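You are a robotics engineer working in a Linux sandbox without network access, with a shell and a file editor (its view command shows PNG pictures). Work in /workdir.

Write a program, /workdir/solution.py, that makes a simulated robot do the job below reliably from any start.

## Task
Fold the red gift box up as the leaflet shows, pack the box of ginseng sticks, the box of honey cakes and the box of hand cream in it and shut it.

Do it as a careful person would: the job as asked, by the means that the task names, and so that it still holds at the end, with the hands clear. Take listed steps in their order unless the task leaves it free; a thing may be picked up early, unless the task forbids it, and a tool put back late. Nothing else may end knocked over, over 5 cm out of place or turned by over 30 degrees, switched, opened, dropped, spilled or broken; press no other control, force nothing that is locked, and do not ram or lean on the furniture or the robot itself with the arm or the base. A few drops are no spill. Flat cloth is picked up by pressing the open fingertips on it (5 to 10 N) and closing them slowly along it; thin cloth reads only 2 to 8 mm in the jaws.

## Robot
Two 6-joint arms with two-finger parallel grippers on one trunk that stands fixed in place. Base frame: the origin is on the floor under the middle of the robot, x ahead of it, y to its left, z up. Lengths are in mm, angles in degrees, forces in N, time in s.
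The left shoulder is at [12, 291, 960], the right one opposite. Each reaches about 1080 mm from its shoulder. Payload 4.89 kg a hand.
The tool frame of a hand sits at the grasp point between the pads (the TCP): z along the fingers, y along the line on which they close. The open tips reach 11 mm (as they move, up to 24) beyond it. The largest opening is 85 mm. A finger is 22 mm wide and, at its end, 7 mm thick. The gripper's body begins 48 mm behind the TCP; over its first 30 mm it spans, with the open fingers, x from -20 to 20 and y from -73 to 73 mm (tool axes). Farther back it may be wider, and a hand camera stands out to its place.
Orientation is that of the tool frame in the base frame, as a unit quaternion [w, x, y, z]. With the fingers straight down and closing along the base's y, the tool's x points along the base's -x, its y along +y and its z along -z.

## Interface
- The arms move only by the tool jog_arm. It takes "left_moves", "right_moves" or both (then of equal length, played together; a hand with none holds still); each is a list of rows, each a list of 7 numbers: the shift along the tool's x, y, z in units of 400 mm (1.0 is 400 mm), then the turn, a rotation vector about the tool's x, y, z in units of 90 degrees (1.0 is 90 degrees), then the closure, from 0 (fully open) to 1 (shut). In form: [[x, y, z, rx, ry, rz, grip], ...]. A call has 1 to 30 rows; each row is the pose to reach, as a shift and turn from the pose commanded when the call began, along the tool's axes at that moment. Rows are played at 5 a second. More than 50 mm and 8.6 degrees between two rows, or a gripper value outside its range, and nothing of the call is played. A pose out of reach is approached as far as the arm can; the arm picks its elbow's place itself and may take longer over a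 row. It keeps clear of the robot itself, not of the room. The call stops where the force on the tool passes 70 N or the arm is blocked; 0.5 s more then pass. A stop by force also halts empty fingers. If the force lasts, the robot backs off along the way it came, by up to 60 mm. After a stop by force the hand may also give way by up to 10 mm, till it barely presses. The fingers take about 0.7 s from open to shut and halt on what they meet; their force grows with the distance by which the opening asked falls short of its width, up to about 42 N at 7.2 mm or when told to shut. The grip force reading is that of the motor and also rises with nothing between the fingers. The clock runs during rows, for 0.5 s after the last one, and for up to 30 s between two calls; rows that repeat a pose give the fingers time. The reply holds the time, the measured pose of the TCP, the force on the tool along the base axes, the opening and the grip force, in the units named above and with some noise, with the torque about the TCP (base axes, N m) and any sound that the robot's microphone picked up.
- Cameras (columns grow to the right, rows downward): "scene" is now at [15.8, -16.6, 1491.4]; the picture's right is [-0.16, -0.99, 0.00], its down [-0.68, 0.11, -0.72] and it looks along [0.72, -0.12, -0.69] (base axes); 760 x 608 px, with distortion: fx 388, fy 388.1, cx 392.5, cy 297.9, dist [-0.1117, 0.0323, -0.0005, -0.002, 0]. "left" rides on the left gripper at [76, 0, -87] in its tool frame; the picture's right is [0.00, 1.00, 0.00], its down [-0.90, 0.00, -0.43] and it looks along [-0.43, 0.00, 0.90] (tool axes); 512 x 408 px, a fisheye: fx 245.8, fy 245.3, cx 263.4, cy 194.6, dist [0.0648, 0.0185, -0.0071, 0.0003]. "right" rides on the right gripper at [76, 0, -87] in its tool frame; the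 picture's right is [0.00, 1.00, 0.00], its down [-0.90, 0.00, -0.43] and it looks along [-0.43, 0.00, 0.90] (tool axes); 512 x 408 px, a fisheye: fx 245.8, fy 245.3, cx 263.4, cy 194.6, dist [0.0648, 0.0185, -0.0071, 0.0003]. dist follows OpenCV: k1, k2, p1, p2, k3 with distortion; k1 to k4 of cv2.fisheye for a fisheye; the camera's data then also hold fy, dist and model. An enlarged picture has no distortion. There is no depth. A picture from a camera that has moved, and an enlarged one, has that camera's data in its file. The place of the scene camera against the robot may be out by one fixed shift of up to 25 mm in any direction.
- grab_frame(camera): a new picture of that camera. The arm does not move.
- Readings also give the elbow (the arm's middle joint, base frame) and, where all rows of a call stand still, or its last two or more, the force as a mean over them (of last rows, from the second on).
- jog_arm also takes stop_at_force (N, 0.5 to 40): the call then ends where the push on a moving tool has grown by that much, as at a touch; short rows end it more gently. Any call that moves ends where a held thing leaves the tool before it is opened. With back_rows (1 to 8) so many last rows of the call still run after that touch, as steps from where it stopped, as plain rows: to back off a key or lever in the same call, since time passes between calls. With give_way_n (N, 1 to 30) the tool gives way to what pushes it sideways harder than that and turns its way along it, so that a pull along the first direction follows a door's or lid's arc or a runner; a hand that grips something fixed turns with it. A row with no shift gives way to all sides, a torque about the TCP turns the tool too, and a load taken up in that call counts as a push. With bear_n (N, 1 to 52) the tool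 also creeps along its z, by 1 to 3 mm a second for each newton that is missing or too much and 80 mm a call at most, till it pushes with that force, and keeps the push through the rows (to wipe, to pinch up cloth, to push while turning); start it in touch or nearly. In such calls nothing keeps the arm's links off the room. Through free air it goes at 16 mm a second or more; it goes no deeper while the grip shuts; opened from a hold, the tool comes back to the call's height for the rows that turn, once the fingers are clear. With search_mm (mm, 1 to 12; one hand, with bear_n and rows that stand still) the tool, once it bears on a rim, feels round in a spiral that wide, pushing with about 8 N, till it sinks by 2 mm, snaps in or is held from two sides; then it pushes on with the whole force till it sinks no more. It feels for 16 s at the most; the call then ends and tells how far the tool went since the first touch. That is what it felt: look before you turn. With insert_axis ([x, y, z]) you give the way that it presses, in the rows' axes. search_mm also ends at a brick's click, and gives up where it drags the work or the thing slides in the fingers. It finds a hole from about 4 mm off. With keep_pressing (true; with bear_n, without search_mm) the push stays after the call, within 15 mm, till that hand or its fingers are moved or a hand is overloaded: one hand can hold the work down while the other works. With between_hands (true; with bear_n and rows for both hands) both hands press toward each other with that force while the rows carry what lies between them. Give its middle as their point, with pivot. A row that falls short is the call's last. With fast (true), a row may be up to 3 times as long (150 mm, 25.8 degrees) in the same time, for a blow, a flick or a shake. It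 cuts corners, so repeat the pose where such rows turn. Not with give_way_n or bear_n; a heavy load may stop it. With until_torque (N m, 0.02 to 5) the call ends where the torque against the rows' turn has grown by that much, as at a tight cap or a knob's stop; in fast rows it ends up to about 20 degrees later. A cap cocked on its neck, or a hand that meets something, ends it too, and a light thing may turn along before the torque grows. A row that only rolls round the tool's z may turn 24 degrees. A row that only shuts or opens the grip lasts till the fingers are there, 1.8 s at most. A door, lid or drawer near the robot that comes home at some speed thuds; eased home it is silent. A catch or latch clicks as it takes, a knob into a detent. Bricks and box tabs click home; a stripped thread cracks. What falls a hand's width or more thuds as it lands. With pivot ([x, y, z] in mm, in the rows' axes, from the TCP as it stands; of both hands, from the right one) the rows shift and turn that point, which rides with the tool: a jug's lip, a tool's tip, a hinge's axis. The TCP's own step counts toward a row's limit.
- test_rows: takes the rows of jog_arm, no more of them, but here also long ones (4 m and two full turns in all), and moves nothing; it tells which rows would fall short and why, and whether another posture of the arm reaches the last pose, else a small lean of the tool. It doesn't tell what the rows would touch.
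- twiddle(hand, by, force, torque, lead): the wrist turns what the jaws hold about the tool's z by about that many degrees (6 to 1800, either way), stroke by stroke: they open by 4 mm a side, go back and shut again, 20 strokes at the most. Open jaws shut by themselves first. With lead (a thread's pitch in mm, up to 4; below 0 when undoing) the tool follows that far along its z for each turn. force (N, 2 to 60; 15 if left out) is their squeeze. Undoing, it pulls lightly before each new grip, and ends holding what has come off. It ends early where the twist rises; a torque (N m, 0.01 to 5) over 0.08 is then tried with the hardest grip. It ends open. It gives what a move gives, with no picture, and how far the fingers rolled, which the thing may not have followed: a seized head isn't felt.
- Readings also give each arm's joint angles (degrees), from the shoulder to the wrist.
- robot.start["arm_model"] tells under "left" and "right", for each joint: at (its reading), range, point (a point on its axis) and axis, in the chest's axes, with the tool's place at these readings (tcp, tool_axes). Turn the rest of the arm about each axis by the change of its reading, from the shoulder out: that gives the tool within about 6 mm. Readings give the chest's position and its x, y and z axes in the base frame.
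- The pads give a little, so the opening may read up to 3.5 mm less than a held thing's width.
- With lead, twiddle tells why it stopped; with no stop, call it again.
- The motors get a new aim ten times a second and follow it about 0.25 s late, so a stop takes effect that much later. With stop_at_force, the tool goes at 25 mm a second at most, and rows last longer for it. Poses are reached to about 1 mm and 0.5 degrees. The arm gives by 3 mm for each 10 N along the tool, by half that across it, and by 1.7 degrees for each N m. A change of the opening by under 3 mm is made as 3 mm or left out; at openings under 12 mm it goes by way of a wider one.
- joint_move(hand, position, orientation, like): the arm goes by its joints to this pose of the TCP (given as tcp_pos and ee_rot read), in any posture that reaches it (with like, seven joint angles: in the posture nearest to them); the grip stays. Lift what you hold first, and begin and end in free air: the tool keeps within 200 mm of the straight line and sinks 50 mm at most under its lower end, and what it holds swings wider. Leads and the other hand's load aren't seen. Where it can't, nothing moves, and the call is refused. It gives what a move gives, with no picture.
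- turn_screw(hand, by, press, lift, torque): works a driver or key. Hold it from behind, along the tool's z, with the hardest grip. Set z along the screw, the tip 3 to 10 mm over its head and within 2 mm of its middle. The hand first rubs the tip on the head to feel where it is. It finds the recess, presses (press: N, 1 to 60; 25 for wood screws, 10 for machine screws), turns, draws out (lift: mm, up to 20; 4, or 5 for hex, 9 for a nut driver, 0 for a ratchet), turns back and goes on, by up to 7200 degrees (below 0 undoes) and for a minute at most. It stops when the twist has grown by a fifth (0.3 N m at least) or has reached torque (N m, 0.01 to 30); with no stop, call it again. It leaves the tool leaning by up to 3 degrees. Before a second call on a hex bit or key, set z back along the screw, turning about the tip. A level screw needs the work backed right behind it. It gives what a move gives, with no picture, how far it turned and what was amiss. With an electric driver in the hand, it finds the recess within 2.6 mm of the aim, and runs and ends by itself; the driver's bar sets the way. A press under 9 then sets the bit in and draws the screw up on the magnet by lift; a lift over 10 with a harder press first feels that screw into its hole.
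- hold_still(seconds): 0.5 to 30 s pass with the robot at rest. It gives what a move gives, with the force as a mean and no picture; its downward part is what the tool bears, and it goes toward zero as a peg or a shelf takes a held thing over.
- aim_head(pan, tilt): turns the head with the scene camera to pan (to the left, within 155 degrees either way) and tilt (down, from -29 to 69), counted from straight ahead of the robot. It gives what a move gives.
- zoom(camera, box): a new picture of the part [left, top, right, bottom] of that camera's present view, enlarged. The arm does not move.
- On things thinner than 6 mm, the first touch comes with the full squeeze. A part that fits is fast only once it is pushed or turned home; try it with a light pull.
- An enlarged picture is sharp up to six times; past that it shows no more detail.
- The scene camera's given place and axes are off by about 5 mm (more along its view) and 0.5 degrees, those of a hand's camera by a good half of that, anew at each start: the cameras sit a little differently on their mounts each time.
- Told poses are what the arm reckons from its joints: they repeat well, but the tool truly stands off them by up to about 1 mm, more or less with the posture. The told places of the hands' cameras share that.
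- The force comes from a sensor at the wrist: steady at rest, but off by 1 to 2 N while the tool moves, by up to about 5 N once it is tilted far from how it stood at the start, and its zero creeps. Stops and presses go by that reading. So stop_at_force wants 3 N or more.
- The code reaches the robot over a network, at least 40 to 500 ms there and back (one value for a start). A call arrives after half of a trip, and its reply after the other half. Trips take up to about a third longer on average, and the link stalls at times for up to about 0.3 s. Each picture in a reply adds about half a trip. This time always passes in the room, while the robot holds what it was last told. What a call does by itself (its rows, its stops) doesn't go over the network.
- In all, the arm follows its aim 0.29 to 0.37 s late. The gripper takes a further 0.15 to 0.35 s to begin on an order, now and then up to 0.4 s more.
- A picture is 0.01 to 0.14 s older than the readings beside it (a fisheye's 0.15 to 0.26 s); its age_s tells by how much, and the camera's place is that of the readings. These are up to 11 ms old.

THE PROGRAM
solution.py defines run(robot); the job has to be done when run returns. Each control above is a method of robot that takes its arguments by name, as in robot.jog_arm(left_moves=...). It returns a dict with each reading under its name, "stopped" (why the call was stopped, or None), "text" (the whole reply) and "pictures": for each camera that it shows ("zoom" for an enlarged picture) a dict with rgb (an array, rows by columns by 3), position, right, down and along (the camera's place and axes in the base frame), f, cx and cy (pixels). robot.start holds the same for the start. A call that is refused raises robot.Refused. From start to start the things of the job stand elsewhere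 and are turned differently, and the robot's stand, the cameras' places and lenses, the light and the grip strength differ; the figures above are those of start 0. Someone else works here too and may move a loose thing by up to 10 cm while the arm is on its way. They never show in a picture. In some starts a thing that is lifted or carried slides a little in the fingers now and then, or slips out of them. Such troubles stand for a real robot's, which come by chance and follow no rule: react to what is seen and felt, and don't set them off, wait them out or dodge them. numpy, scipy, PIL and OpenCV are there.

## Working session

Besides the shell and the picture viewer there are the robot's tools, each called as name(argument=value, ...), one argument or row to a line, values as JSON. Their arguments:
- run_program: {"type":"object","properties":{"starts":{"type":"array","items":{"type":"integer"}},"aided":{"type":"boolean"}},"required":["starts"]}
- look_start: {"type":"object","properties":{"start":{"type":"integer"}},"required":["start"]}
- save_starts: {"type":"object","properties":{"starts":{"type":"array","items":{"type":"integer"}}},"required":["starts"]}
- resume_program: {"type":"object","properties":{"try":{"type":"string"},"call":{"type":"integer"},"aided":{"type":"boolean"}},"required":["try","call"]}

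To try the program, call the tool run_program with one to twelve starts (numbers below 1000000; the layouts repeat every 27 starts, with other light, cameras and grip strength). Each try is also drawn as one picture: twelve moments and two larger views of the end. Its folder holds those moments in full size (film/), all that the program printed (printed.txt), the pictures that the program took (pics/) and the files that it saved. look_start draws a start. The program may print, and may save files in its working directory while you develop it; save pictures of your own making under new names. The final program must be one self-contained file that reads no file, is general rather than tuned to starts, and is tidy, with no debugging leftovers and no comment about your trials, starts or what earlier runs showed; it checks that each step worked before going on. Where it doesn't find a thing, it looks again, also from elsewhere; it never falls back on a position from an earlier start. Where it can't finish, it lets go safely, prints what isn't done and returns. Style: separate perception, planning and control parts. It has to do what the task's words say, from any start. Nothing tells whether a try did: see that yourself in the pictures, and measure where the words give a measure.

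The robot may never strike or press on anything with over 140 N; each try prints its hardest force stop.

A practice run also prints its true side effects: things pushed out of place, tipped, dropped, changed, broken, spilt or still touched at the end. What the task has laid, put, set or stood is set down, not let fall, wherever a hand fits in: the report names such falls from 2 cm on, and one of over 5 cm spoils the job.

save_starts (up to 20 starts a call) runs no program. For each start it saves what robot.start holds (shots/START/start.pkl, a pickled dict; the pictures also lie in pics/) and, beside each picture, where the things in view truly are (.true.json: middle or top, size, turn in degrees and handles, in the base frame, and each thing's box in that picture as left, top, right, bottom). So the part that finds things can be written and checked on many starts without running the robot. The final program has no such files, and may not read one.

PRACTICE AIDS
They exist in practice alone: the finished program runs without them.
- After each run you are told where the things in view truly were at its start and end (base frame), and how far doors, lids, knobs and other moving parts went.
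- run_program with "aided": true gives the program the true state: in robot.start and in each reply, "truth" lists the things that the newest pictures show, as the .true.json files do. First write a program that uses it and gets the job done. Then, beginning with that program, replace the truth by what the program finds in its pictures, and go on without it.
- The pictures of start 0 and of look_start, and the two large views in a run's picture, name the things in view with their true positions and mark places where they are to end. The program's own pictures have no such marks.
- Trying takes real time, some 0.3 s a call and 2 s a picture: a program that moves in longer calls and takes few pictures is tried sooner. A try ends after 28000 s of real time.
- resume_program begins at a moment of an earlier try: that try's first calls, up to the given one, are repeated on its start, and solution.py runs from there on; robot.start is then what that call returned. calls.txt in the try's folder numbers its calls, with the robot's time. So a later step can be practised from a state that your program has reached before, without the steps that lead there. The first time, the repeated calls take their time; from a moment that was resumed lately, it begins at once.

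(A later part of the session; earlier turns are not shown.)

```bash
cd /workdir && cat dev/hook.py dev/replay.py; cat mk.sh; ls runs | tail -8
```

```text
# ---------------------------------------------------------------- DEV HOOK (not in the final program)
import builtins, pickle, hashlib, sys, time, os, traceback
np.set_printoptions(precision=1, suppress=True, linewidth=220)
RESUME = None      # (run folder, step index)
STOP_AFTER = None
RESCUE = False
def log(*a):
    with open('log.txt', 'a') as f: builtins.print(*a, file=f)
def print(*a):
    builtins.print(*a); log('!!', *a)
TN = {'front': 'front wall', 'back': 'back wall', 'lid': 'lid', 'flap': 'tuck flap'}
for _s in SIDE.values():
    TN.update({f'{_s} front ear': f'{_s} front ear', f'{_s} back ear': f'{_s} back ear', f'{_s} wing': f'{_s} lid wing', f'{_s} outer': f'{_s} outer wall', f'{_s} strip': f'{_s} wall top', f'{_s} inner': f'{_s} inner wall'})
SH = {k: ''.join(w[0] for w in k.split()) if ' ' in k else {'front': 'F', 'back': 'B', 'lid': 'L', 'flap': 'T'}[k] for k in TN}
class Spy:
    def __init__(s, r): s.r = r; s.start = r.start; s.n = 0; s.T = {}; s.now = {}; s.fresh = set(); s.take(r.start)
    def take(s, rep):
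        s.now = {t['name'].replace('red gift box ', ''): t for t in rep.get('truth', [])}; s.T.update(s.now); s.fresh |= set(s.now); s.t = rep.get('time_s', getattr(s, 't', 0)); return rep
    def __getattr__(s, k):
        f = getattr(s.r, k)
        if k == 'Refused': return f
        def call(**a):
            s.n += 1; return s.take(f(**a))
        return call
def true_box(spy):
    b = spy.T.get('red gift box')
    if not b: return None
    yaw = b['yaw']; c = vec(*b['centre'])
    return Box(vec(c[0], c[1], 725), yaw, {**dict.fromkeys(PANELS, 0.), **{k: float(spy.T[n]['now']) for k, n in TN.items() if n in spy.T}})
def folds(f): return ' '.join(f'{SH[k]}={v:.0f}' for k, v in f.items() if k in SH and abs(v) > 2.5)
SPY = None; LOOKS = []
_take = Arms.take
def take(self, reply):
    _take(self, reply); fr = sys._getframe(1)
    while fr.f_code.co_name in ('go', 'go_together', 'wait', 'set_gap', 'play'): fr = fr.f_back
    tip = lambda h: self.in_frame(self.measured(h, min(max(self.gap(h), 0), 85))).tip
    o = f"#{SPY.n} {fr.f_code.co_name}:{fr.f_lineno - fr.f_code.co_firstlineno}"
    for h in SIDE:
        if np.linalg.norm(tip(h) - self.at_home_tip(h)) > 22: o += f" {SIDE[h][0]}{tip(h)} F{self.force(h)} g{self.gap(h):.0f}"
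    ch = {k: float(SPY.now[n]['now']) for k, n in TN.items() if n in SPY.now and abs(SPY.now[n]['now'] - self.box_seen.get(k, 0)) > 2.5}
    self.box_seen.update(ch); o += ' | ' + ' '.join(f'{SH[k]}={v:.0f}' for k, v in ch.items())
    for n in ['red gift box'] + [g.name for g in GOODS]:
        t = SPY.now.get(n)
        if t:
            v = vec(*t['centre'], t['yaw'], t['tilt'])
            if abs(v - self.box_seen.get(n, 0)).max() > 2.5: self.box_seen[n] = v; o += f" {n[7:12] if n[0] == 'b' else 'BOX'}{self.frame.from_base(v[:3])}y{v[3] - self.frame.yaw:.0f}t{v[4]:.0f}"
    log(o, (reply['stopped'] or '')[11:75], *[l[:200] for l in reply['text'].split('\n') if 'reach' in l or 'heard' in l])
Arms.take = take; Arms.box_seen = {}; Arms.at_home_tip = lambda self, h: watch_pose(h).tip
def pic_id(v): return v.camera, hashlib.md5(np.ascontiguousarray(v.picture['rgb'], np.uint8).tobytes()).hexdigest()
PICS = []
_vi = View.__init__
def vi(self, camera, picture, mount): _vi(self, camera, picture, mount); PICS.append(pic_id(self))
View.__init__ = vi
_bv = Eyes.box_views
def bv(self, box): self.last = _bv(self, box); return self.last
Eyes.box_views = bv
def keep(**k):
    LOOKS.append(dict(k, n=SPY.n)); pickle.dump(LOOKS, open('looks.pkl', 'wb'))
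def plain(b): return b and (b.origin, b.yaw, b.folds)
_track = Eyes.track
def track(self, box, doubts):
    t0 = time.process_time(); SPY.fresh = set()
    try: found = _track(self, box, doubts)
    except Mishap: found = None
    tb = true_box(SPY); keep(kind='track', box=plain(box), doubts=doubts, found=plain(found), truth=plain(tb), mounts=dict(self.mounts), cal=self.calibrated, pics=[pic_id(v) for v in self.last])
    o = f'  LOOK#{SPY.n} {time.process_time() - t0:.1f}s '
    if found: o += f"{found.origin} {found.yaw:.1f} moved{box.from_base(found.origin)[:2]} sup{[tuple(map(int, support([v], found))) for v in self.last]} " + ' '.join(f'{SH[k]}={found.folds[k]:.0f}' for k in doubts)
    else: o += 'FAILED'
    if tb and found:
        e = tb.from_base(found.origin); o += f" ERR{e} y{found.yaw - tb.yaw:.1f} " + ' '.join(f'{SH[k]}{found.folds[k] - tb.folds[k]:+.0f}' for k in TN if TN[k] in SPY.fresh and abs(found.folds[k] - tb.folds[k]) > 4)
    if tb and RESCUE and (not found or np.linalg.norm(e[:2]) > (4 if self.calibrated else 8) or any(abs(found.folds[k] - tb.folds[k]) > 7 for k in doubts)):
        o += ' RESCUED'; found = tb
    log(o)
    if not found: raise Mishap("the gift box can't be made out")
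    return found
Eyes.track = track
_cal = Eyes.calibrate
def cal(self, box, views):
    m0 = dict(self.mounts); found = _cal(self, box, views); tb = true_box(SPY)
    keep(kind='cal', box=plain(box), found=plain(found), truth=plain(tb), mounts=m0, pics=[pic_id(v) for v in views] + PICS[-1:])
    log(f'  CAL {found.origin} {found.yaw:.1f}', tb and f'ERR{tb.from_base(found.origin)} y{found.yaw - tb.yaw:.1f}', *[f'{k}{np.round(v, 2).tolist()}' for k, v in self.mounts.items()]); return found
Eyes.calibrate = cal
_fg = find_good
def find_good(view, good, middle, reach):
    s = _fg(view, good, middle, reach); t = SPY.T.get(good.name)
    keep(kind='good', good=good.name, middle=middle, reach=reach, found=s and tuple(s), truth=t, mounts={view.camera: np.r_[view.told_axes @ (view.position - view.picture['position']), np.degrees(cv2.Rodrigues(view.axes @ view.told_axes.T)[0].ravel())]}, pics=[pic_id(view)])
    log(f'  GOOD#{SPY.n} {good.name[7:12]} {view.camera} r{reach}', s and f'{s.middle} {s.heading:.0f}', t and s and f"ERR{(s.middle - t['centre'])[:2] @ turn(Z, t['yaw'])[:2, :2]} y{(s.heading - t['yaw'] + 90) % 180 - 90:.1f}"); return s
_sib = Eyes.sees_in_box
def sib(self, good, box, height):
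    r = _sib(self, good, box, height); keep(kind='inbox', good=good.name, box=plain(box), height=height, found=r, mounts=dict(self.mounts), pics=PICS[-1:]); log(f'  INBOX {good.name} {r}'); return r
Eyes.sees_in_box = sib
HOLDS = [HOLD_FOR_CREASE, HOLD_TO_TIP, HOLD_FOR_LID, HOLD_FOR_FRONT, HOLD_FOR_BACK, *HOLD_ASTRIDE.values(), *PINCH.values()]
_attempt = Job.attempt
def attempt(self, name, step):
    k = [n for n, _ in self.steps()].index(name)
    if RESUME and k < RESUME[1]: return True
    if RESUME and k == RESUME[1]:
        S = pickle.load(open(RESUME[0] + f'/state{k}.pkl', 'rb')); SPY.n = S['n']; SPY.T = {**S['T'], **SPY.T}
        self.home, self.box = Box(*S['home']), Box(*S['box']); self.held = None if S['held'] is None else HOLDS[S['held']]; self.vacated = S['vacated'] and Spot(*S['vacated'])
        self.eyes.mounts, self.eyes.calibrated, self.eyes.scene = S['mounts'], S['cal'], S['scene'] and dict(S['scene'], rgb=np.zeros((608, 760, 3), np.uint8))
        self.arms.aims = {h: Aim(*a) for h, a in S['aims'].items()}; self.arms.unsure = S['unsure']; self.arms.clicks = S['clicks']
    if STOP_AFTER is not None and k > STOP_AFTER: return False
    S = dict(t=SPY.t, tcp=self.arms.read(RIGHT, 'tcp_pos'), n=SPY.n, T=SPY.T, home=plain(self.home), box=plain(self.box), held=next((i for i, h in enumerate(HOLDS) if h is self.held), None), vacated=self.vacated and tuple(self.vacated), mounts=self.eyes.mounts, cal=self.eyes.calibrated,
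             scene=self.eyes.scene and dict(self.eyes.scene, rgb=None), aims={h: tuple(a) for h, a in self.arms.aims.items()}, unsure=self.arms.unsure, clicks=self.arms.clicks, model=SPY.start['arm_model'], chest=SPY.start['chest position'])
    pickle.dump(S, open(f'state{k}.pkl', 'wb')); log(f'== STEP {k} after call {SPY.n} t={self.arms.reading["time_s"]} real={time.time() - T0:.0f}: {name}')
    return _attempt(self, name, step)
Job.attempt = attempt
_run = run; T0 = time.time()
def run(robot):
    global SPY, RESUME
    SPY = Spy(robot)
    if robot.start.get('time_s', 1) > 0:
        import glob
        now = robot.start['time_s'] if 'time_s' in robot.start else None; best = (9e9,)
        for f in sorted(glob.glob('/workdir/runs/*/state*.pkl')):
            S = pickle.load(open(f, 'rb'))
            if 't' not in S: continue
            d = abs(S['t'] - now) + 0.01 * np.linalg.norm(S['tcp'] - robot.start['right_tcp_pos'])
            if d <= best[0]: best = (d, os.path.dirname(f), int(os.path.basename(f)[5:-4]))
        RESUME = best[1:]; log('RESUME', best)
    if RESUME:
        S = pickle.load(open(RESUME[0] + f'/state{RESUME[1]}.pkl', 'rb')); SPY.start = dict(robot.start, arm_model=S['model']); SPY.start['chest position'] = S['chest']
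        if 'left_tcp_pos' not in SPY.start: SPY.start.update(robot.hold_still(seconds=.5)); pickle.dump(dict(S, n=S['n'] + 1), open('resumed.pkl', 'wb'))
    try: _run(SPY)
    except Exception: log(traceback.format_exc()); raise
    log(f'== END call {SPY.n} real={time.time() - T0:.0f}')
"""helpers: replay the looks of a run offline"""
import sys,glob,json,pickle,hashlib,os,numpy as np,cv2
from PIL import Image
np.set_printoptions(precision=1,suppress=True,linewidth=200)
exec(''.join(open(f'/workdir/src/{f}.py').read() for f in('a_model','b_see','c_plan')))
def index(run):
    c=run+'/md5.pkl'
    if os.path.exists(c): return pickle.load(open(c,'rb'))
    d={hashlib.md5(np.ascontiguousarray(np.array(Image.open(f).convert('RGB'))).tobytes()).hexdigest():f for f in glob.glob(run+'/pics/*.png')}
    pickle.dump(d,open(c,'wb')); return d
def pic(f):
    d=json.load(open(f[:-4]+'.json')); d={k:(np.array(v,float) if isinstance(v,list) else v) for k,v in d.items()}; d['rgb']=np.array(Image.open(f).convert('RGB')); d['file']=f; return d
def looks(run):
    run=sorted(glob.glob('/workdir/runs/'+run))[-1]; I=index(run); L=pickle.load(open(run+'/looks.pkl','rb'))
    for l in L: l['files']=[I.get(m) for c,m in l['pics']]; l['run']=os.path.basename(run)
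    return L
def views(l): return [View(c,pic(f),l['mounts'][c]) for (c,m),f in zip(l['pics'],l['files'])]
def overlay(V,box,out='/workdir/tmp/o.jpg',w=640):
    ims=[]
    for v in V:
        im=np.ascontiguousarray(v.picture['rgb'][...,::-1]); k=w/im.shape[1]; im=cv2.resize(im,(w,int(w*.8)),interpolation=cv2.INTER_CUBIC)
        e=Edges(v,box); ok=np.isfinite(e.shifts(1.5+e.pixel/2)); bad=e.contradicted()
        for p,a,b in zip(v.project(e.point),ok,bad): cv2.circle(im,(int((p[0]+.5)*k),int((p[1]+.5)*k)),2 if b else 1,(255,0,0) if b else (0,255,0) if a else (0,255,255),-1)
        ims.append(im)
    if len(ims)==3: ims.append(0*ims[0])
    cv2.imwrite(out,np.vstack([np.hstack(ims[i:i+2]) for i in range(0,len(ims),2)]) if len(ims)>1 else ims[0],[1,88])
def eyes(l,V):
    E=Eyes(None); E.mounts=dict(l['mounts']); E.calibrated=l['cal']; E.box_views=lambda b:V; return E
#!/bin/bash
cd /workdir; cat "$@" > solution.py
037_start17
037_start8
038_start0
038_start11
038_start20
038_start3
039_start0
039_start11
```

```bash
cd /workdir && grep -n "STEP\|!!\|LOOK\|CAL" runs/039_start0/log.txt | cut -c1-210 | head -120
```

```text
1:== STEP 0 after call 0 t=0.0 real=0: slide the blank to the workplace
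3:  LOOK#4 0.9s [715.6 -71.6 724.1] -13.1 moved[ -1.9 -26.6] sup[(220, 0), (225, 0)]  ERR[-0.7  1.2 -0.9] y-0.1 
5:  LOOK#7 0.3s [715.5 -70.8 723.7] -13.0 moved[-0.2  0.8] sup[(102, 0), (90, 0)]  ERR[-1.   2.  -1.3] y-0.0 
16:  LOOK#21 0.7s [575.5  13.3 724. ] -63.5 moved[46.7 -9.5] sup[(260, 4), (263, 0)]  ERR[-0.9 -1.2 -1. ] y-0.5 
17:!! Could not slide the blank to the workplace: the blank has not come along
23:  LOOK#31 0.2s [577.8  15.3 723.9] -63.4 moved[17.2 -9.7] sup[(213, 0), (231, 0)]  ERR[-1.7  1.8 -1.1] y-0.4 
25:  LOOK#34 0.2s [578.   15.6 723.3] -63.5 moved[-0.2  0.3] sup[(116, 1), (83, 0)]  ERR[-1.9  2.1 -1.7] y-0.5 
39:  LOOK#51 0.2s [583.6  58.1 723.8] -89.6 moved[ 1.9 -1.4] sup[(273, 5), (256, 0)]  ERR[-0.1 -1.4 -1.2] y0.4 
41:  CAL [585.3  57.4 724.9] -89.4 ERR[ 0.6  0.3 -0.1] y0.6 scene[15.56, 9.43, 12.37, -0.47, -0.51, -0.21] left[0.39, 0.38, 3.56, -0.23, 0.11, 0.31] right[-2.89, 0.0, -8.09, -0.05, -0.26, -0.06]
42:== STEP 1 after call 57 t=93.3 real=167: crease the front wall
44:  LOOK#61 0.3s [585.4  57.4 724.9] -89.4 moved[0.  0.1] sup[(205, 0), (306, 0), (273, 0)]  ERR[ 0.6  0.4 -0.1] y0.6 
50:  LOOK#69 0.4s [586.3  56.1 724.9] -89.4 moved[1.3 0.9] sup[(89, 0), (254, 0), (302, 2)]  ERR[-0.1  0.3 -0.1] y-0.4 
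58:  LOOK#79 0.9s [589.5  54.5 724.9] -89.1 moved[1.6 3.2] sup[(64, 0), (247, 0), (248, 2)] F=16 ERR[ 0.5  0.5 -0.1] y-0.1 
59:== STEP 2 after call 79 t=130.1 real=227: raise the lid end
81:  LOOK#103 1.7s [585.8  54.  724.9] -89.0 moved[ 0.4 -3.7] sup[(74, 4), (211, 0), (192, 13)] B=48 ERR[ 1.  -0.2 -0.1] y0.0 
82:== STEP 3 after call 103 t=178.6 real=318: fold up the front wall
90:  LOOK#113 0.4s [586.3  54.1 724.9] -89.1 moved[-0.   0.6] sup[(62, 0), (209, 0), (208, 8)]  ERR[ 0.9  0.3 -0.1] y-0.1 
97:  LOOK#122 2.7s [588.   54.  724.9] -88.8 moved[0.1 1.7] sup[(58, 0), (153, 0), (301, 8)] F=87 ERR[ 0.   1.  -0.1] y0.2 
98:== STEP 4 after call 122 t=225.8 real=426: fold up the back wall
108:  LOOK#134 0.3s [587.   54.2 724.9] -88.8 moved[-0.2 -1. ] sup[(48, 2), (192, 0), (344, 13)]  ERR[-0.2 -0.  -0.1] y0.2 
115:  LOOK#143 2.6s [585.9  54.3 724.9] -89.2 moved[-0.1 -1.1] sup[(58, 1), (218, 6), (387, 0)] B=90 ERR[ 0.7  0.9 -0.1] y-0.2 
116:== STEP 5 after call 143 t=278.6 real=555: turn in the right front ear
121:  LOOK#150 3.6s [586.4  54.3 724.9] -89.0 moved[-0.   0.6] sup[(55, 1), (218, 5), (370, 0)] rfe=85 ERR[ 0.7  0.4 -0.1] y-0.0 
122:== STEP 6 after call 150 t=303.5 real=617: turn in the right back ear
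127:  LOOK#157 3.8s [586.6  54.6 724.9] -89.0 moved[-0.3  0.2] sup[(53, 1), (222, 0), (344, 1)] rbe=88 ERR[ 0.4  0.6 -0.1] y0.0 
128:== STEP 7 after call 157 t=329.6 real=687: turn in the left front ear
133:  LOOK#164 0.4s [586.5  54.5 724.9] -88.8 moved[ 0.  -0.2] sup[(182, 3), (157, 4), (313, 6)]  ERR[-0.5  1.5 -0.1] y0.2 
138:  LOOK#171 0.4s [586.4  54.4 724.9] -88.8 moved[ 0.1 -0. ] sup[(169, 3), (70, 0), (287, 0)]  ERR[-0.4  0.5 -0.1] y0.2 
143:  LOOK#178 3.6s [586.5  54.4 724.9] -88.8 moved[0.1 0.1] sup[(171, 2), (70, 0), (272, 0)] lfe=83 ERR[-0.3  0.5 -0.1] y0.2 
144:== STEP 8 after call 178 t=377.1 real=787: turn in the left back ear
149:  LOOK#185 3.7s [586.5  54.1 724.9] -88.8 moved[ 0.2 -0. ] sup[(192, 0), (53, 0), (260, 0)] lbe=86 ERR[-0.1  0.5 -0.1] y0.2 
150:== STEP 9 after call 185 t=403.1 real=850: set the front and back walls upright
156:  LOOK#193 1.3s [587.7  54.1 724.9] -89.2 moved[0.  1.2] sup[(192, 1), (73, 0), (231, 0)] F=88 ERR[-0.1  0.7 -0.1] y-0.2 
157:== STEP 10 after call 193 t=424.3 real=899: raise the left outer wall
168:  LOOK#206 1.6s [587.7  54.3 724.9] -89.2 moved[-0.2  0. ] sup[(122, 0), (68, 1), (225, 0)] lo=43 ERR[-0.3  0.7 -0.1] y-0.2 
169:== STEP 11 after call 206 t=451.0 real=960: lock the left inner wall
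180:  LOOK#219 1.4s [588.   54.7 724.9] -89.2 moved[-0.3  0.3] sup[(148, 0), (69, 0), (170, 0)] lo=90 ERR[-0.7  1.  -0.1] y-0.2 lfe-7
181:== STEP 12 after call 219 t=482.7 real=1019: raise the right outer wall
188:  LOOK#228 0.3s [587.3  54.6 724.9] -89.5 moved[ 0.1 -0.7] sup[(68, 0), (198, 6), (213, 1)]  ERR[ 0.5  1.3 -0.1] y-0.5 lfe-7
192:  LOOK#234 0.4s [587.2  54.4 724.9] -89.6 moved[ 0.2 -0.2] sup[(15, 0), (179, 6), (204, 0)]  ERR[ 0.6  1.2 -0.1] y-0.6 lfe-7
202:  LOOK#246 1.1s [587.5  54.5 724.9] -89.6 moved[-0.1  0.3] sup[(17, 0), (110, 6), (203, 0)] ro=45 ERR[ 0.5  1.5 -0.1] y-0.6 lfe-7 ls-4 li+4
203:== STEP 13 after call 246 t=526.4 real=1109: lock the right inner wall
215:  LOOK#260 1.8s [588.   54.2 724.9] -89.3 moved[0.4 0.5] sup[(25, 0), (136, 7), (150, 0)] ro=93 ERR[-0.1  2.  -0.1] y-0.3 lfe-7 ls-5 li+4
216:== STEP 14 after call 260 t=559.1 real=1198: pack the box of ginseng sticks
221:  LOOK#267 0.3s [586.   55.3 724.9] -89.3 moved[-1.2 -2. ] sup[(138, 1), (70, 0), (192, 0)]  ERR[ 0.7  1.  -0.1] y-0.3 lfe-7 li+4
242:== STEP 15 after call 287 t=607.3 real=1290: pack the box of honey cakes
244:  LOOK#291 0.4s [586.1  55.3 724.9] -89.3 moved[0.  0.1] sup[(139, 0), (72, 0), (187, 0)]  ERR[ 0.7  1.  -0.1] y-0.3 lfe-8 li+4
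265:== STEP 16 after call 311 t=644.4 real=1364: pack the box of hand cream
267:  LOOK#315 0.4s [586.1  55.4 724.9] -89.3 moved[-0.   0.1] sup[(145, 2), (64, 0), (192, 0)]  ERR[ 0.7  1.1 -0.1] y-0.3 lfe-8 li+4
288:== STEP 17 after call 335 t=681.2 real=1438: turn in the right wing
292:  LOOK#341 0.3s [586.3  55.8 724.9] -89.4 moved[-0.4  0.2] sup[(165, 1), (158, 7), (158, 0)]  ERR[ 0.3  1.3 -0.1] y-0.4 lfe-8 li+4
296:  LOOK#347 0.3s [586.5  56.1 724.9] -89.5 moved[-0.3  0.2] sup[(97, 0), (156, 7), (158, 0)]  ERR[ 1.   1.4 -0.1] y-0.5 lfe-8
302:  LOOK#355 2.8s [587.9  57.  724.9] -89.1 moved[-0.9  1.5] sup[(93, 0), (190, 8), (129, 1)] rw=97 ERR[ 0.1  1.9 -0.1] y-0.1 lfe-8 ls-4
303:== STEP 18 after call 355 t=727.4 real=1582: turn in the left wing
309:  LOOK#363 0.4s [587.1  56.6 724.9] -88.9 moved[ 0.3 -0.8] sup[(110, 5), (160, 4), (140, 2)]  ERR[ 0.4  1.1 -0.1] y0.1 
313:  LOOK#369 0.4s [587.5  56.7 724.9] -88.7 moved[-0.1  0.4] sup[(130, 1), (78, 2), (141, 0)]  ERR[ 0.3  1.5 -0.1] y0.3 
319:  LOOK#377 1.9s [587.7  56.4 724.9] -88.7 moved[0.3 0.2] sup[(138, 0), (77, 0), (105, 0)] lw=99 ERR[ 0.6  1.7 -0.1] y0.3 
320:== STEP 19 after call 377 t=780.8 real=1737: crease the flap
328:  LOOK#387 1.2s [587.1  56.7 724.9] -88.5 moved[-0.3 -0.6] sup[(148, 0), (75, 0), (95, 0)] T=35 ERR[ 0.3  1.1 -0.1] y0.5 ro-4
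329:== STEP 20 after call 387 t=810.8 real=1835: shut the lid
335:  LOOK#395 0.4s [586.8  57.3 724.9] -89.0 moved[-0.6 -0.3] sup[(25, 1), (176, 0), (133, 4)]  ERR[-0.3  0.8 -0.1] y0.0 
344:  LOOK#406 2.7s [584.5  57.4 724.9] -88.8 moved[-0.2 -2.2] sup[(141, 1), (147, 3), (81, 0)] L=83 ERR[ 0.6  1.5 -0.1] y0.2 L-5 lfe-8
345:!! Could not shut the lid: the lid panel is folded by only 83 degrees
349:  LOOK#412 0.4s [584.4  58.8 724.9] -88.8 moved[-1.4 -0.1] sup[(32, 0), (152, 2), (69, 0)]  ERR[-0.8  1.4 -0.1] y0.2 L-4 lfe-8
355:  LOOK#420 2.5s [584.3  57.4 724.9] -88.8 moved[ 1.3 -0.1] sup[(149, 1), (144, 3), (80, 1)] L=83 ERR[ 0.6  1.3 -0.1] y0.2 L-6 lfe-8
356:!! Could not shut the lid: the lid panel is folded by only 83 degrees
360:  LOOK#426 0.3s [584.4  58.5 724.9] -88.8 moved[-1.1  0.1] sup[(31, 2), (155, 4), (70, 0)]  ERR[-0.5  1.4 -0.1] y0.2 L-5 lfe-8
366:  LOOK#434 2.1s [584.3  57.4 724.9] -88.8 moved[ 1.1 -0.2] sup[(157, 1), (146, 4), (80, 0)] L=84 ERR[ 0.6  1.3 -0.1] y0.2 L-6 lfe-9
367:!! Could not shut the lid: the lid panel is folded by only 84 degrees
371:  LOOK#440 0.3s [584.4  58.8 724.9] -88.8 moved[-1.4  0.2] sup[(31, 1), (155, 2), (96, 1)]  ERR[-0.8  1.4 -0.1] y0.2 L-5 lfe-9
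377:  LOOK#448 2.9s [584.3  57.3 724.9] -88.8 moved[ 1.5 -0.1] sup[(150, 1), (151, 3), (80, 0)] L=83 ERR[ 0.7  1.3 -0.1] y0.2 L-6 lfe-9
378:!! Could not shut the lid: the lid panel is folded by only 83 degrees
381:!! Not done: shut the lid
```

```bash
cd /workdir && sed -n 1,45p runs/039_start0/log.txt | cut -c1-200; echo; grep -n "squeeze_side" runs/039_start*/log.txt | cut -c1-200
```

```text
== STEP 0 after call 0 t=0.0 real=0: slide the blank to the workplace
#2 place_blank:3 l[-120.3   -0.3  150.2] F[0.2 0.1 0.3] g0 r[119.5   0.3 149.8] F[ 0.2  0.  -0.6] g0 |  BOX[ -1.2 -27.9   1. ]y-1t0 ginse[ 278.3 -308.9   12. ]y-28t0 honey[ 322.2 -227.    12. ]y-28t0 
  LOOK#4 0.9s [715.6 -71.6 724.1] -13.1 moved[ -1.9 -26.6] sup[(220, 0), (225, 0)]  ERR[-0.7  1.2 -0.9] y-0.1 
#5 slide:8 l[-168.    83.1   45.2] F[ 0.3 -0.3  0.6] g0 r[168.3 -83.3  45. ] F[-0.5  0.3  0.2] g0 |  
  LOOK#7 0.3s [715.5 -70.8 723.7] -13.0 moved[-0.2  0.8] sup[(102, 0), (90, 0)]  ERR[-1.   2.  -1.3] y-0.0 
#8 land:3 l[-167.8   83.8    6.7] F[ 0.2 -0.3  0.3] g0 r[168.5 -83.5   7.1] F[ 0.1  0.6 -0.6] g0 |  
#9 land:7 l[-168.2   83.6    2.1] F[-0.1 -0.4  0.4] g0 r[168.3 -83.9   2.3] F[-0.3  0.4 -0.2] g0 |  
#10 land:7 l[-168.3   83.3    1.2] F[-0.6 -0.1  3. ] g0 r[168.3 -83.7   1.3] F[-0.3  0.1  2.1] g0 |  
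#11 slide:17 l[-156.9   72.4    1.1] F[ 0.1 -0.1  0. ] g0 r[156.6 -72.3   1.1] F[ 0.1 -0.1 -0.3] g0 |  
#12 slide:18 l[-311.4  122.8    1.5] F[ 0.2 -0.4  0.1] g0 r[ -6.7 -39.6   4.2] F[1.6 2.4 6.1] g0 |  BOX[-120.6   39.7    3.3]y-3t0 
#13 slide:18 l[-182.   224.5    1.2] F[-0.4 -0.7  0. ] g0 r[-134.1 -118.3    4. ] F[ 1.6 -1.7  7.7] g0 |  BOX[-152.7   18.9    3.3]y-35t0 
#14 slide:18 l[-121.8  267.3    3.9] F[-2.8 -2.5  7.7] g0 r[-192.   -71.8    4.1] F[ 0.2 -2.7  8.2] g0 |  BOX[-153.8   50.4    3.3]y-50t0 
#15 slide:21 l[-161.5   77.     2.7] F[ 2.4 -2.2  4.9] g0 r[161.  -77.4   3. ] F[-1.9  2.8  6. ] g0 |  
#16 slide:22 l[-162.    77.1   60.2] F[ 0.5 -0.1 -0.2] g0 r[162.3 -77.8  59.7] F[-0.4 -0.1 -0.4] g0 |  
#19 place_blank:7 l[-129.8   90.3  169.7] F[ 0.2  0.1 -0.4] g85 r[129.6  90.  169.6] F[-0.2 -0.2 -0.3] g85 |  
  LOOK#21 0.7s [575.5  13.3 724. ] -63.5 moved[46.7 -9.5] sup[(260, 4), (263, 0)]  ERR[-0.9 -1.2 -1. ] y-0.5 
!! Could not slide the blank to the workplace: the blank has not come along
#24 withdraw:6 l[-113.7  167.7  221. ] F[ 0.4  0.  -0.1] g85 r[118.5  52.1 170.6] F[-0.3  0.  -0.4] g85 |  
#25 watch:1 l[-297.   113.9  165.7] F[ 0.4 -0.1  0.1] g50 r[118.5  52.1 170.6] F[-0.2 -0.1  0. ] g85 |  
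#26 withdraw:6 l[-296.9  114.1  165.7] F[ 0.8 -0.1  0.1] g50 r[118.5  51.9 221.2] F[-0.4 -0.1 -0.4] g85 |  
#27 watch:1 l[-296.8  114.   165.7] F[ 0.4 -0.4  0.6] g50 r[ 186.  -126.5  165.6] F[-1.   1.2  0.1] g49 |  
#29 place_blank:3 l[-120.     0.2  149.7] F[-0.2 -0.1  0.2] g0 r[119.8  -0.2 149.7] F[-0.1 -0.  -0.4] g0 |  
  LOOK#31 0.2s [577.8  15.3 723.9] -63.4 moved[17.2 -9.7] sup[(213, 0), (231, 0)]  ERR[-1.7  1.8 -1.1] y-0.4 
#32 slide:8 l[-167.8  -83.9   45.2] F[0.6 0.4 0.2] g0 r[167.9  83.8  44.7] F[-0.4  0.   0. ] g0 |  
  LOOK#34 0.2s [578.   15.6 723.3] -63.5 moved[-0.2  0.3] sup[(116, 1), (83, 0)]  ERR[-1.9  2.1 -1.7] y-0.5 
#35 land:3 l[-167.3  -84.4    7.4] F[ 0.1 -0.2  0.1] g0 r[167.9  83.4   6.8] F[ 0.  -0.2  0.2] g0 |  
#36 land:7 l[-167.5  -84.1    1.9] F[0.  0.1 0.6] g0 r[168.3  83.7   1.6] F[-0.4 -0.5  0.2] g0 |  
#37 land:7 l[-167.5  -84.2    1.5] F[-0.5 -0.5  4. ] g0 r[168.3  83.6   1.5] F[-0.3 -0.8  2. ] g0 |  
#38 land:7 l[-167.5  -84.2    1.5] F[-0.3 -0.3  3.8] g0 r[168.3  83.6   1.5] F[-0.4 -1.4  4.3] g0 |  
#39 land:7 l[-167.6  -84.3    1.5] F[ 0.3 -0.1  0.9] g0 r[168.3  83.6   1.5] F[-0.2 -0.9  2.3] g0 |  
#40 land:7 l[-167.6  -84.3    1.5] F[ 0.  -0.2  0.6] g0 r[168.3  83.6   1.5] F[-0.1 -0.9  2.4] g0 |  
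#41 land:7 l[-167.6  -84.3    1.5] F[-1.  -0.9  5.9] g0 r[168.3  83.6   1.5] F[-0.1 -0.8  2.3] g0 |  
#42 land:7 l[-167.6  -84.3    1.5] F[-0.5 -0.4  3.2] g0 r[168.3  83.6   1.5] F[-0.1 -0.7  2.1] g0 |  
#43 slide:17 l[-156.3  -72.5    1.3] F[-0.  -0.1  0.3] g0 r[157.4  73.    1.5] F[1.2 0.6 4. ] g0 |  
#44 slide:18 l[-209.3   30.6    1.1] F[ 0.4 -1.   2.1] g0 r[136.7  20.8   1.7] F[2.  0.8 2.9] g0 |  BOX[-34.8  25.2   3.7]y-27t0 
#45 slide:21 l[-161.1  -77.7    0.9] F[ 0.2  0.4 -0.4] g0 r[161.9  77.3   0.7] F[-0.1 -0.5 -0.3] g0 |  
#46 slide:22 l[-161.4  -78.4   59.8] F[ 0.1 -0.  -0.4] g0 r[162.   77.5  59.5] F[-0.2 -0.3 -0.6] g0 |  
#49 place_blank:7 l[-129.5   90.2  169.8] F[ 0.6 -0.2 -0.2] g85 r[130.2  89.7 169.4] F[-0.6 -0.4 -0.8] g85 |  
  LOOK#51 0.2s [583.6  58.1 723.8] -89.6 moved[ 1.9 -1.4] sup[(273, 5), (256, 0)]  ERR[-0.1 -1.4 -1.2] y0.4 
#54 place_blank:12 |  
  CAL [585.3  57.4 724.9] -89.4 ERR[ 0.6  0.3 -0.1] y0.6 scene[15.56, 9.43, 12.37, -0.47, -0.51, -0.21] left[0.39, 0.38, 3.56, -0.23, 0.11, 0.31] right[-2.89, 0.0, -8.09, -0.05, -0.26, -0.06]
== STEP 1 after call 57 t=93.3 real=167: crease the front wall
#58 come_over:3 l[ 15.4  19.9 129.9] F[ 0.1 -0.1  0.2] g85 |  
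  LOOK#61 0.3s [585.4  57.4 724.9] -89.4 moved[0.  0.1] sup[(205, 0), (306, 0), (273, 0)]  ERR[ 0.6  0.4 -0.1] y0.6 
#62 press:3 l[15.6 19.5 19. ] F[-0.1  0.2  0.6] g85 |  

runs/039_start0/log.txt:173:#210 squeeze_side:3 l[-95.2   0.6  28. ] F[-1.9 -1.3 12.1] g10 r[89.6 -0.9  2.9] F[-0.4 -2.5 26.9] g56 | ls=74 li=106 
runs/039_start0/log.txt:174:#211 squeeze_side:6 l[-95.    0.3  23.9] F[-0.6 -0.3  0.3] g40 r[89.6 -1.   2.9] F[-0.2 -2.9 27.3] g56 | ls=79 li=101 
runs/039_start0/log.txt:207:#250 squeeze_side:3 l[-91.8  -2.5   9.5] F[ 0.3 -0.1 29.7] g53 r[88.1  0.7 27.8] F[-15.1  -1.9   8.8] g24 |  
runs/039_start0/log.txt:208:#251 squeeze_side:3 l[-91.5  -2.4   9.5] F[ 1.   0.5 29.3] g53 r[95.2  0.7 26.7] F[ 2.8 -1.5  8.6] g10 | rs=76 ri=104 
runs/039_start0/log.txt:209:#252 squeeze_side:6 l[-91.7  -2.4   9.5] F[ 0.2 -0.2 29.8] g53 r[94.8  0.5 23.3] F[-0.4 -1.2 -0.7] g40 | rs=80 ri=100 
runs/039_start11/log.txt:152:#182 squeeze_side:3 l[-88.3  -0.5  27.2] F[14.8 -1.4  8. ] g24 r[90.1 -1.8  2.7] F[-0.1  1.7 25.1] g59 |  
runs/039_start11/log.txt:153:#183 squeeze_side:3 l[-92.   -0.2  27.5] F[5.1 0.5 7.6] g18 r[89.9 -2.1  2.4] F[-0.5  1.5 25. ] g59 | ls=79 li=91 
runs/039_start11/log.txt:154:#184 squeeze_side:3 l[-95.8   0.   25.1] F[-4.2  0.3  4.9] g9 r[90.  -2.1  2.4] F[-0.7  1.6 25.1] g59 | ls=73 li=108 
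runs/039_start11/log.txt:155:#185 squeeze_side:6 l[-95.   -0.3  24.1] F[0.5 0.2 0. ] g40 r[90.  -2.1  2.4] F[-0.3  1.  24.7] g59 | ls=80 li=100 
runs/039_start11/log.txt:189:#225 squeeze_side:3 l[-90.4  -2.8   9.9] F[ 1.7  1.2 29.7] g54 r[89.2  0.4 26.7] F[-14.9  -0.9   3.9] g24 |  
runs/039_start11/log.txt:190:#226 squeeze_side:3 l[-90.3  -2.9  10. ] F[ 2.1  1.1 29.5] g54 r[92.3  0.7 27.2] F[-5.9 -1.4  6.6] g18 | rs=79 ri=91 
runs/039_start11/log.txt:191:#227 squeeze_side:3 l[-90.3  -2.8  10. ] F[ 2.3  0.9 29.5] g54 r[96.3  1.  25. ] F[3.  0.7 2.8] g10 | rs=71 ri=109 
runs/039_start11/log.txt:192:#228 squeeze_side:6 l[-90.8  -2.7  10. ] F[ 0.6 -0.3 29.4] g54 r[95.3  0.3 23.9] F[ 0.4 -0.  -0.2] g40 | rs=79 ri=100 
```

```bash
cd /workdir && for r in runs/037_* runs/038_* runs/039_start11; do echo "--- $r"; awk '/== STEP 1 /{exit} {print}' $r/log.txt | grep "slide\|!!\|land" | cut -c1-190 | awk '/land/{l=$0; next} {if(l) print l; l=""; print}' | grep -v "slide:8\|slide:22" | head -14; done
```

```text
--- runs/037_start17
== STEP 0 after call 0 t=0.0 real=0: slide the blank to the workplace
#2 slide:7 l[-168.4  -83.1  163. ] F[-0.2 -0.4  0.1] g0 r[168.2  83.3 163.2] F[ 0.  -0.6  0.5] g0 |  BOX[10.4  2.9  1. ]y1t0 ginse[297.9 169.2  12. ]y20t0 honey[267.2 256.   12. ]y20t0 hand 
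#5 slide:7 l[-168.1  -83.3   44.5] F[ 0.4 -0.1 -0.2] g0 r[168.6  84.   44.8] F[0.5 0.  1. ] g0 |  
#12 land:7 l[-167.8  -83.2   -1.4] F[-0.1  0.1  1.2] g0 r[168.7  83.9  -0.4] F[-0.  -1.   3.1] g0 |  
#13 slide:15 l[-157.4  -72.7   -1.3] F[-2.2 -1.3  2.9] g0 r[158.   73.1  -0.5] F[1.4 0.6 1.7] g0 |  
#14 slide:18 l[-212.5  -90.4   -1.3] F[2.6 0.2 3.8] g0 r[102.   54.6  -0.7] F[2.4 0.  3.5] g0 |  BOX[-55.4 -13.8   1.1]y-1t0 
#15 slide:18 l[-268.7 -108.3   -1.2] F[-0.2 -1.  -0.5] g0 r[46.6 36.8 -0.6] F[ 2.6 -0.2  2.8] g0 |  BOX[-110.8  -31.     1.1]y-2t0 
#16 slide:18 l[-324.  -126.3   -1.3] F[2.1 0.  2.7] g0 r[-9.7 18.9 -0.4] F[2.8 0.3 2.8] g0 |  BOX[-166.9  -50.1    1.1]y-1t0 
#17 slide:18 l[-375.3 -133.6   -1.3] F[ 2.2 -2.1  2.5] g0 r[-56.9   3.   -0.6] F[2.3 1.4 3.4] g0 |  BOX[-214.   -64.7    1.1]y-2t0 
#18 slide:18 l[-424.   -66.9   -1.3] F[ 0.3 -0.9  1.3] g0 r[-82.8 -15.1  -0.7] F[-0.2 -0.8  1.5] g0 |  BOX[-253.8  -41.8    1.1]y-17t0 stopped in row 10 (left hand): the force on the tool pa
!! Could not slide the blank to the workplace: stopped in row 10 (left hand): the force on the tool passed its limit at 70 N (the readings are from after the stop); the commanded pose is now
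#24 slide:7 l[-168.   -83.2  152.9] F[ 0.3  0.1 -0.2] g0 r[169.9  83.8 153.3] F[ 0.4 -0.2  0.2] g0 |  
#27 slide:7 l[-168.5  -84.1   45. ] F[-0.2 -0.5  0.4] g0 r[169.1  84.2  44.9] F[ 0.6 -0.   0.4] g0 |  
#33 land:7 l[-167.9  -83.1   -1.1] F[ 0.1 -0.1  2. ] g0 r[169.1  84.   -0.4] F[ 0.5 -0.3  2.8] g0 |  
--- runs/037_start8
== STEP 0 after call 0 t=0.0 real=0: slide the blank to the workplace
#2 slide:7 l[-167.8   83.2  163.3] F[0.1 0.1 0.2] g0 r[167.3 -82.7 162.7] F[0.2 0.6 0.2] g0 |  BOX[ 7.4 10.4  1. ]y0t0 ginse[ 278.9 -221.7   12. ]y-28t0 honey[ 323.2 -140.3   12. ]y-28t0 han
#5 slide:7 l[-168.6   83.2   44.6] F[ 0.  -0.1  0.3] g0 r[168.  -82.8  45.2] F[0.5 0.5 0.6] g0 |  
#12 land:7 l[-168.2   82.8    0.9] F[ 0.6 -0.   3. ] g0 r[167.9 -82.6   2.2] F[0.5 0.3 3.3] g0 |  
#13 slide:15 l[-156.8   71.9    1. ] F[-1.1  1.3  2.9] g0 r[157.2 -72.5   2.2] F[ 1.3 -1.8  3.7] g0 |  
#14 slide:18 l[-213.2   91.1    1.2] F[ 2.2 -2.   3.9] g0 r[100.5 -52.6   2.1] F[1.6 0.  3.4] g0 |  BOX[-56.   19.8   3.3]y-0t0 
#15 slide:18 l[-270.3  110.9    1.1] F[ 0.4 -0.2  0.6] g0 r[ 44.1 -33.7   2.1] F[ 2.1 -0.7  3.6] g0 |  BOX[-112.5   39.1    3.3]y-0t0 
#16 slide:18 l[-326.6  130.3    1.4] F[ 1.9 -2.   3.1] g0 r[-12.7 -13.4   2.1] F[ 1.9 -0.9  3.7] g0 |  BOX[-168.9   58.4    3.3]y-0t0 
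#17 slide:18 l[-382.7  150.     1. ] F[ 2.  -1.4  2.7] g0 r[-69.2   6.4   2.1] F[ 2.2 -1.   3.5] g0 |  BOX[-225.6   78.7    2.3]y-0t0 
#18 slide:18 l[-354.3  193.8    1.2] F[-2.6 -0.8  3.6] g0 r[-98.4 -37.1   1.9] F[2.  1.3 3.7] g0 |  BOX[-226.8   79.4    3.3]y-17t0 
#19 slide:18 l[-312.9  227.5    1. ] F[-1.3 -0.2  2.5] g0 r[-139.7  -71.2    2. ] F[ 0.8 -0.2  0.7] g0 |  BOX[-225.9   79.7    2.3]y-35t0 
#20 slide:18 l[-263.5  254.9    1. ] F[-0.5 -1.4  3.8] g0 r[-188.8  -82.4    1.8] F[ 2.2 -1.7  2.8] g0 |  BOX[-226.8   86.7    3.3]y-52t0 
#21 slide:18 l[-211.1  298.9    1.1] F[-1.4 -1.4  2.7] g0 r[-242.8  -44.7    1.7] F[ 1.7 -1.4  4.1] g0 |  BOX[-229.8  126.4    3.3]y-70t0 
#22 slide:18 l[-200.2  305.9    1.1] F[-0.6 -0.5  2.4] g0 r[-253.6  -35.9    1.8] F[ 2.  -2.   3.9] g0 |  BOX[-231.   134.4    3.3]y-73t0 
--- runs/038_start0
== STEP 0 after call 0 t=0.0 real=0: slide the blank to the workplace
#2 slide:7 l[-168.5   83.5  163.2] F[0.2 0.  0.5] g0 r[167.8 -83.3 163.1] F[-0.2 -0.2 -0.4] g0 |  BOX[ -1.2 -27.9   1. ]y-1t0 ginse[ 278.3 -308.9   12. ]y-28t0 honey[ 322.2 -227.    12. ]y-2
#5 slide:7 l[-168.4   83.    44.5] F[-0.2 -0.5  0.3] g0 r[168.2 -83.4  45.4] F[-0.4  0.6 -0.1] g0 |  
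#12 land:7 l[-168.    83.     5.1] F[-0.2 -0.2  3.3] g0 r[168.1 -83.6   5.5] F[-0.5  0.2  2.7] g0 |  
#13 slide:15 l[-157.3   72.5    5. ] F[-2.   1.2  4.1] g0 r[157.1 -72.3   5.5] F[ 0.7 -0.9  2.1] g0 |  
#14 slide:18 l[-213.8   86.5    5.3] F[ 2.3 -0.9  3.5] g0 r[100.1 -58.3   5.5] F[ 1.4 -1.4  2.7] g0 |  BOX[-55.4  14.3   7.5]y-0t0 
#15 slide:18 l[-270.5  100.4    5.1] F[ 2.1 -0.2  2.6] g0 r[ 42.9 -44.3   5.5] F[ 2.9 -0.9  3.7] g0 |  BOX[-111.8   28.1    7.5]y-0t0 
#16 slide:18 l[-313.   121.4    5.3] F[-1.3 -2.3  4. ] g0 r[ -7.9 -41.6   5.4] F[0.4 2.3 3. ] g0 |  BOX[-160.6   39.6    7.5]y-2t0 
#17 slide:18 l[-279.6  164.5    5.1] F[-2.4 -1.1  3.9] g0 r[-40.3 -84.9   5.4] F[1.3 0.8 3.3] g0 |  BOX[-159.6   39.8    7.5]y-21t0 
#18 slide:18 l[-234.6  195.4    5.1] F[-1.3 -0.3  2.4] g0 r[ -84.6 -116.1    5.3] F[2.  0.5 2.7] g0 |  BOX[-158.7   40.     7.5]y-39t0 
#19 slide:18 l[-182.9  223.     5.1] F[-1.9 -1.1  4.4] g0 r[-135.8 -119.5    5.5] F[ 0.  -1.4 -0.5] g0 |  BOX[-160.1   50.9    6.5]y-56t0 
#20 slide:18 l[-127.4  262.6    5.4] F[-0.3 -0.2  0.7] g0 r[-187.9  -77.8    5.5] F[ 1.2 -2.1  3. ] g0 |  BOX[-161.2   91.7    7.5]y-74t0 
#21 slide:18 l[-121.9  265.7    5. ] F[-0.5 -1.   2.3] g0 r[-193.3  -72.3    5.3] F[ 1.2 -2.4  3.1] g0 |  BOX[-161.1   95.8    7.5]y-76t0 
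#22 slide:23 l[-161.8   76.8    0.8] F[ 0.6 -0.1 -0.1] g0 r[161.9 -78.1   0.2] F[-0.8  0.   0.2] g0 |  
--- runs/038_start11
== STEP 0 after call 0 t=0.0 real=0: slide the blank to the workplace
#2 slide:7 l[-167.9   83.9  163.5] F[0.  0.5 0.4] g0 r[168.1 -83.5 162.6] F[-0.1 -0.4 -0.4] g0 |  BOX[-28.1  -1.7   1. ]y0t0 ginse[ 273.1 -235.8   12. ]y-21t0 honey[ 306.8 -150.1   12. ]y-21
#5 slide:7 l[-167.9   83.7   45. ] F[-1.   0.6  0.4] g0 r[168.2 -83.7  45.4] F[ 0.3 -0.6  0.3] g0 |  
#10 land:7 l[-167.8   83.7    2.1] F[-1.  -0.5  3.6] g0 r[167.9 -83.5   1.3] F[-0.5 -0.6  3.1] g0 |  
#11 slide:15 l[-157.4   72.8    2. ] F[-1.7  4.7  6.9] g0 r[157.2 -72.3   1.6] F[ 1.1 -1.7  1.3] g0 |  
#12 slide:18 l[-215.    81.8    1.9] F[ 3.4 -1.2  5.6] g0 r[ 98.  -63.1   1.4] F[ 2.5 -1.3  3. ] g0 |  BOX[-56.9   9.3   2.9]y-1t0 
#13 slide:18 l[-274.9   91.1    2.1] F[2.  0.6 2.6] g0 r[ 38.4 -53.8   1.3] F[ 2.2 -0.8  2.6] g0 |  BOX[-117.    19.2    3.9]y-1t0 
#14 slide:18 l[-334.3  100.8    1.8] F[ 1.7 -0.1  3.1] g0 r[-20.4 -44.2   1.3] F[ 1.7 -1.1  2.4] g0 |  BOX[-175.8   28.5    3.9]y-1t0 
#15 slide:18 l[-360.4  125.2    1.9] F[-2.2 -1.6  3.8] g0 r[-66.1 -57.    1.5] F[2.1 1.7 2.5] g0 |  BOX[-213.    34.     3.9]y-6t0 
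#16 slide:18 l[-324.7  166.     2. ] F[-2.2 -0.4  3.2] g0 r[-101.   -98.5    1.3] F[2.2 1.2 3.4] g0 |  BOX[-213.    34.     2.9]y-24t0 
#17 slide:18 l[-307.9  179.2    1.7] F[0.2 0.2 0. ] g0 r[-118.7 -111.5    1.7] F[ 0.5 -0.4  0.4] g0 |  BOX[-214.3   34.6    3.9]y-32t0 stopped in row 6 (left hand): the force on the tool pas
!! Could not slide the blank to the workplace: stopped in row 6 (left hand): the force on the tool passed its limit at 70 N (the readings are from after the stop); the commanded pose is now 
#23 slide:7 l[-168.    83.1  152.9] F[-0.5 -0.3 -0.4] g0 r[167.5 -82.5 153.2] F[-0.3  0.5 -0.2] g0 |  
#26 slide:7 l[-167.3   83.1   45.8] F[ 0.2 -0.8  0. ] g0 r[167.6 -83.5  45. ] F[ 0.7 -0.3  0.2] g0 |  
--- runs/038_start20
== STEP 0 after call 0 t=0.0 real=0: slide the blank to the workplace
#2 slide:7 l[-167.8   83.3  163. ] F[-0.1 -0.5 -0.3] g0 r[162.3 -88.7 164.8] F[-0.3  0.2 -0.4] g0 |  BOX[-29.5 -11.3   1. ]y1t0 ginse[ 156.7 -284.1   12. ]y-46t0 honey[ 222.5 -219.7   12. ]y
!! Could not slide the blank to the workplace: a pose is out of reach
!! While taking the hands away: a pose is out of reach
!! While taking the hands away: a pose is out of reach
#8 slide:7 l[-321.8  364.1  162.9] F[-1.3 -0.5  0.5] g47 r[157.6 -85.  180.5] F[ 0.2 -0.5  0.2] g0 |   right hand out of reach, approached as far as the arm can: row 1 (row 1: joint 3 at its
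!! Could not slide the blank to the workplace: a pose is out of reach
!! While taking the hands away: a pose is out of reach
!! While taking the hands away: a pose is out of reach
#14 slide:7 l[-302.6  342.2  162.7] F[-1.  -0.8 -0.5] g41 r[159.7 -85.4 176.8] F[-0.4 -0.2  0.1] g0 |   right hand out of reach, approached as far as the arm can: row 2 (row 2: joint 3 at it
!! Could not slide the blank to the workplace: a pose is out of reach
!! While taking the hands away: a pose is out of reach
!! While taking the hands away: a pose is out of reach
#20 slide:7 l[-301.9  341.2  162.1] F[-0.6 -0.4  0.6] g41 r[160.2 -85.1 175. ] F[0. 0. 0.] g0 |   right hand out of reach, approached as far as the arm can: row 2 (row 2: joint 3 at its end 
--- runs/038_start3
== STEP 0 after call 0 t=0.0 real=0: slide the blank to the workplace
#2 slide:7 l[-167.6  -83.8  162.8] F[-0.2  0.1  0.2] g0 r[168.   83.6 162.9] F[-0.2 -0.2  0.1] g0 |  BOX[-0.1  9.2  1. ]y0t0 ginse[415.1   1.5  12. ]y-1t0 honey[416.3  93.2  12. ]y-1t0 hand 
#5 slide:7 l[-167.7  -83.6   45. ] F[ 0.6 -0.1  0.4] g0 r[168.1  83.3  45.1] F[ 0.3 -0.3  0.7] g0 |  
#12 land:7 l[-167.8  -83.2   -0.7] F[-0.3  0.5  3. ] g0 r[168.   83.7  -0.3] F[-0.3 -0.7  3.4] g0 |  
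#13 slide:15 l[-157.   -72.8   -0.6] F[-1.5 -0.9  3.5] g0 r[157.6  73.   -0.4] F[1.7 2.2 4.2] g0 |  
#14 slide:18 l[-213.3  -63.6   -0.7] F[1.9 0.2 2.3] g0 r[101.9  80.8  -0.2] F[3.3 0.  5. ] g0 |  BOX[-55.4   6.2   0.5]y-1t0 
#15 slide:18 l[-270.9  -55.6   -0.7] F[ 2.1 -0.7  3.7] g0 r[43.3 89.3 -0.3] F[ 2.1 -0.2  3.1] g0 |  BOX[-113.7   14.2    0.5]y-1t0 
#16 slide:18 l[-304.1  -24.5   -0.6] F[ 0.6 -2.1  3.4] g0 r[30.2 66.  -0.6] F[-1.3  2.   2.9] g0 |  BOX[-139.2   21.     1.5]y-10t0 
#17 slide:18 l[-325.9   51.4   -0.6] F[-0.1 -2.1  3.5] g0 r[19.6 37.4 -0.3] F[2.4 1.1 3.4] g0 |  BOX[-152.    43.3    1.5]y-27t0 
#18 slide:18 l[-333.6   87.4   -0.7] F[-0.  -1.4  2.9] g0 r[ 6.  27.6 -0.3] F[-0.9 -0.6  1.4] g0 |  BOX[-164.6   56.3    1.5]y-35t0 stopped in row 6 (left hand): the force on the tool passed
!! Could not slide the blank to the workplace: stopped in row 6 (left hand): the force on the tool passed its limit at 70 N (the readings are from after the stop); the commanded pose is now 
#24 slide:7 l[-168.   -83.2  153.5] F[-0.2  0.3 -0.2] g0 r[168.2  84.8 152.9] F[ 0.5 -0.5  0.6] g0 |  
#27 slide:7 l[-167.6  -83.9   44.8] F[ 0.1 -0.   0.3] g0 r[168.2  84.5  44.9] F[-0.3  0.   0.1] g0 |  
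#34 land:7 l[-167.8  -83.     1.7] F[ 0.  -0.6  3.2] g0 r[168.5  85.1   1.7] F[-0.1 -0.8  3.3] g0 |  
--- runs/039_start11
== STEP 0 after call 0 t=0.0 real=0: slide the blank to the workplace
#10 land:7 l[-168.1   83.1    2.2] F[-0.4  0.6  2.3] g0 r[168.2 -83.4   1.8] F[-0.8 -0.2  2. ] g0 |  
#11 slide:17 l[-157.1   72.6    2.1] F[-1.8 -0.1  1.9] g0 r[157.  -72.6   1.4] F[ 0.2 -1.1 -0.1] g0 |  
#12 slide:18 l[-334.2   99.9    2. ] F[ 0.6  0.7 -0.4] g0 r[-20.1 -43.7   1.8] F[ 0.8 -0.5 -0.2] g0 |  BOX[-175.5   27.9    3.1]y0t0 
#13 slide:18 l[-277.9  193.5    2. ] F[-1.3 -0.   2.9] g0 r[-146.9 -126.     1.7] F[0.3 0.4 0. ] g0 |  BOX[-211.2   35.     4.1]y-42t0 
#14 slide:18 l[-203.6  262.3    2.1] F[-1.6 -0.6  3. ] g0 r[-231.8  -82.1    1.6] F[ 0.4 -1.3 -0.1] g0 |  BOX[-220.5   89.1    4.1]y-69t0 
#15 slide:21 l[-162.1   77.4    1.1] F[-0.3 -0.1  0.6] g0 r[161.6 -77.1   0.9] F[0.1 0.7 0.3] g0 |  
```

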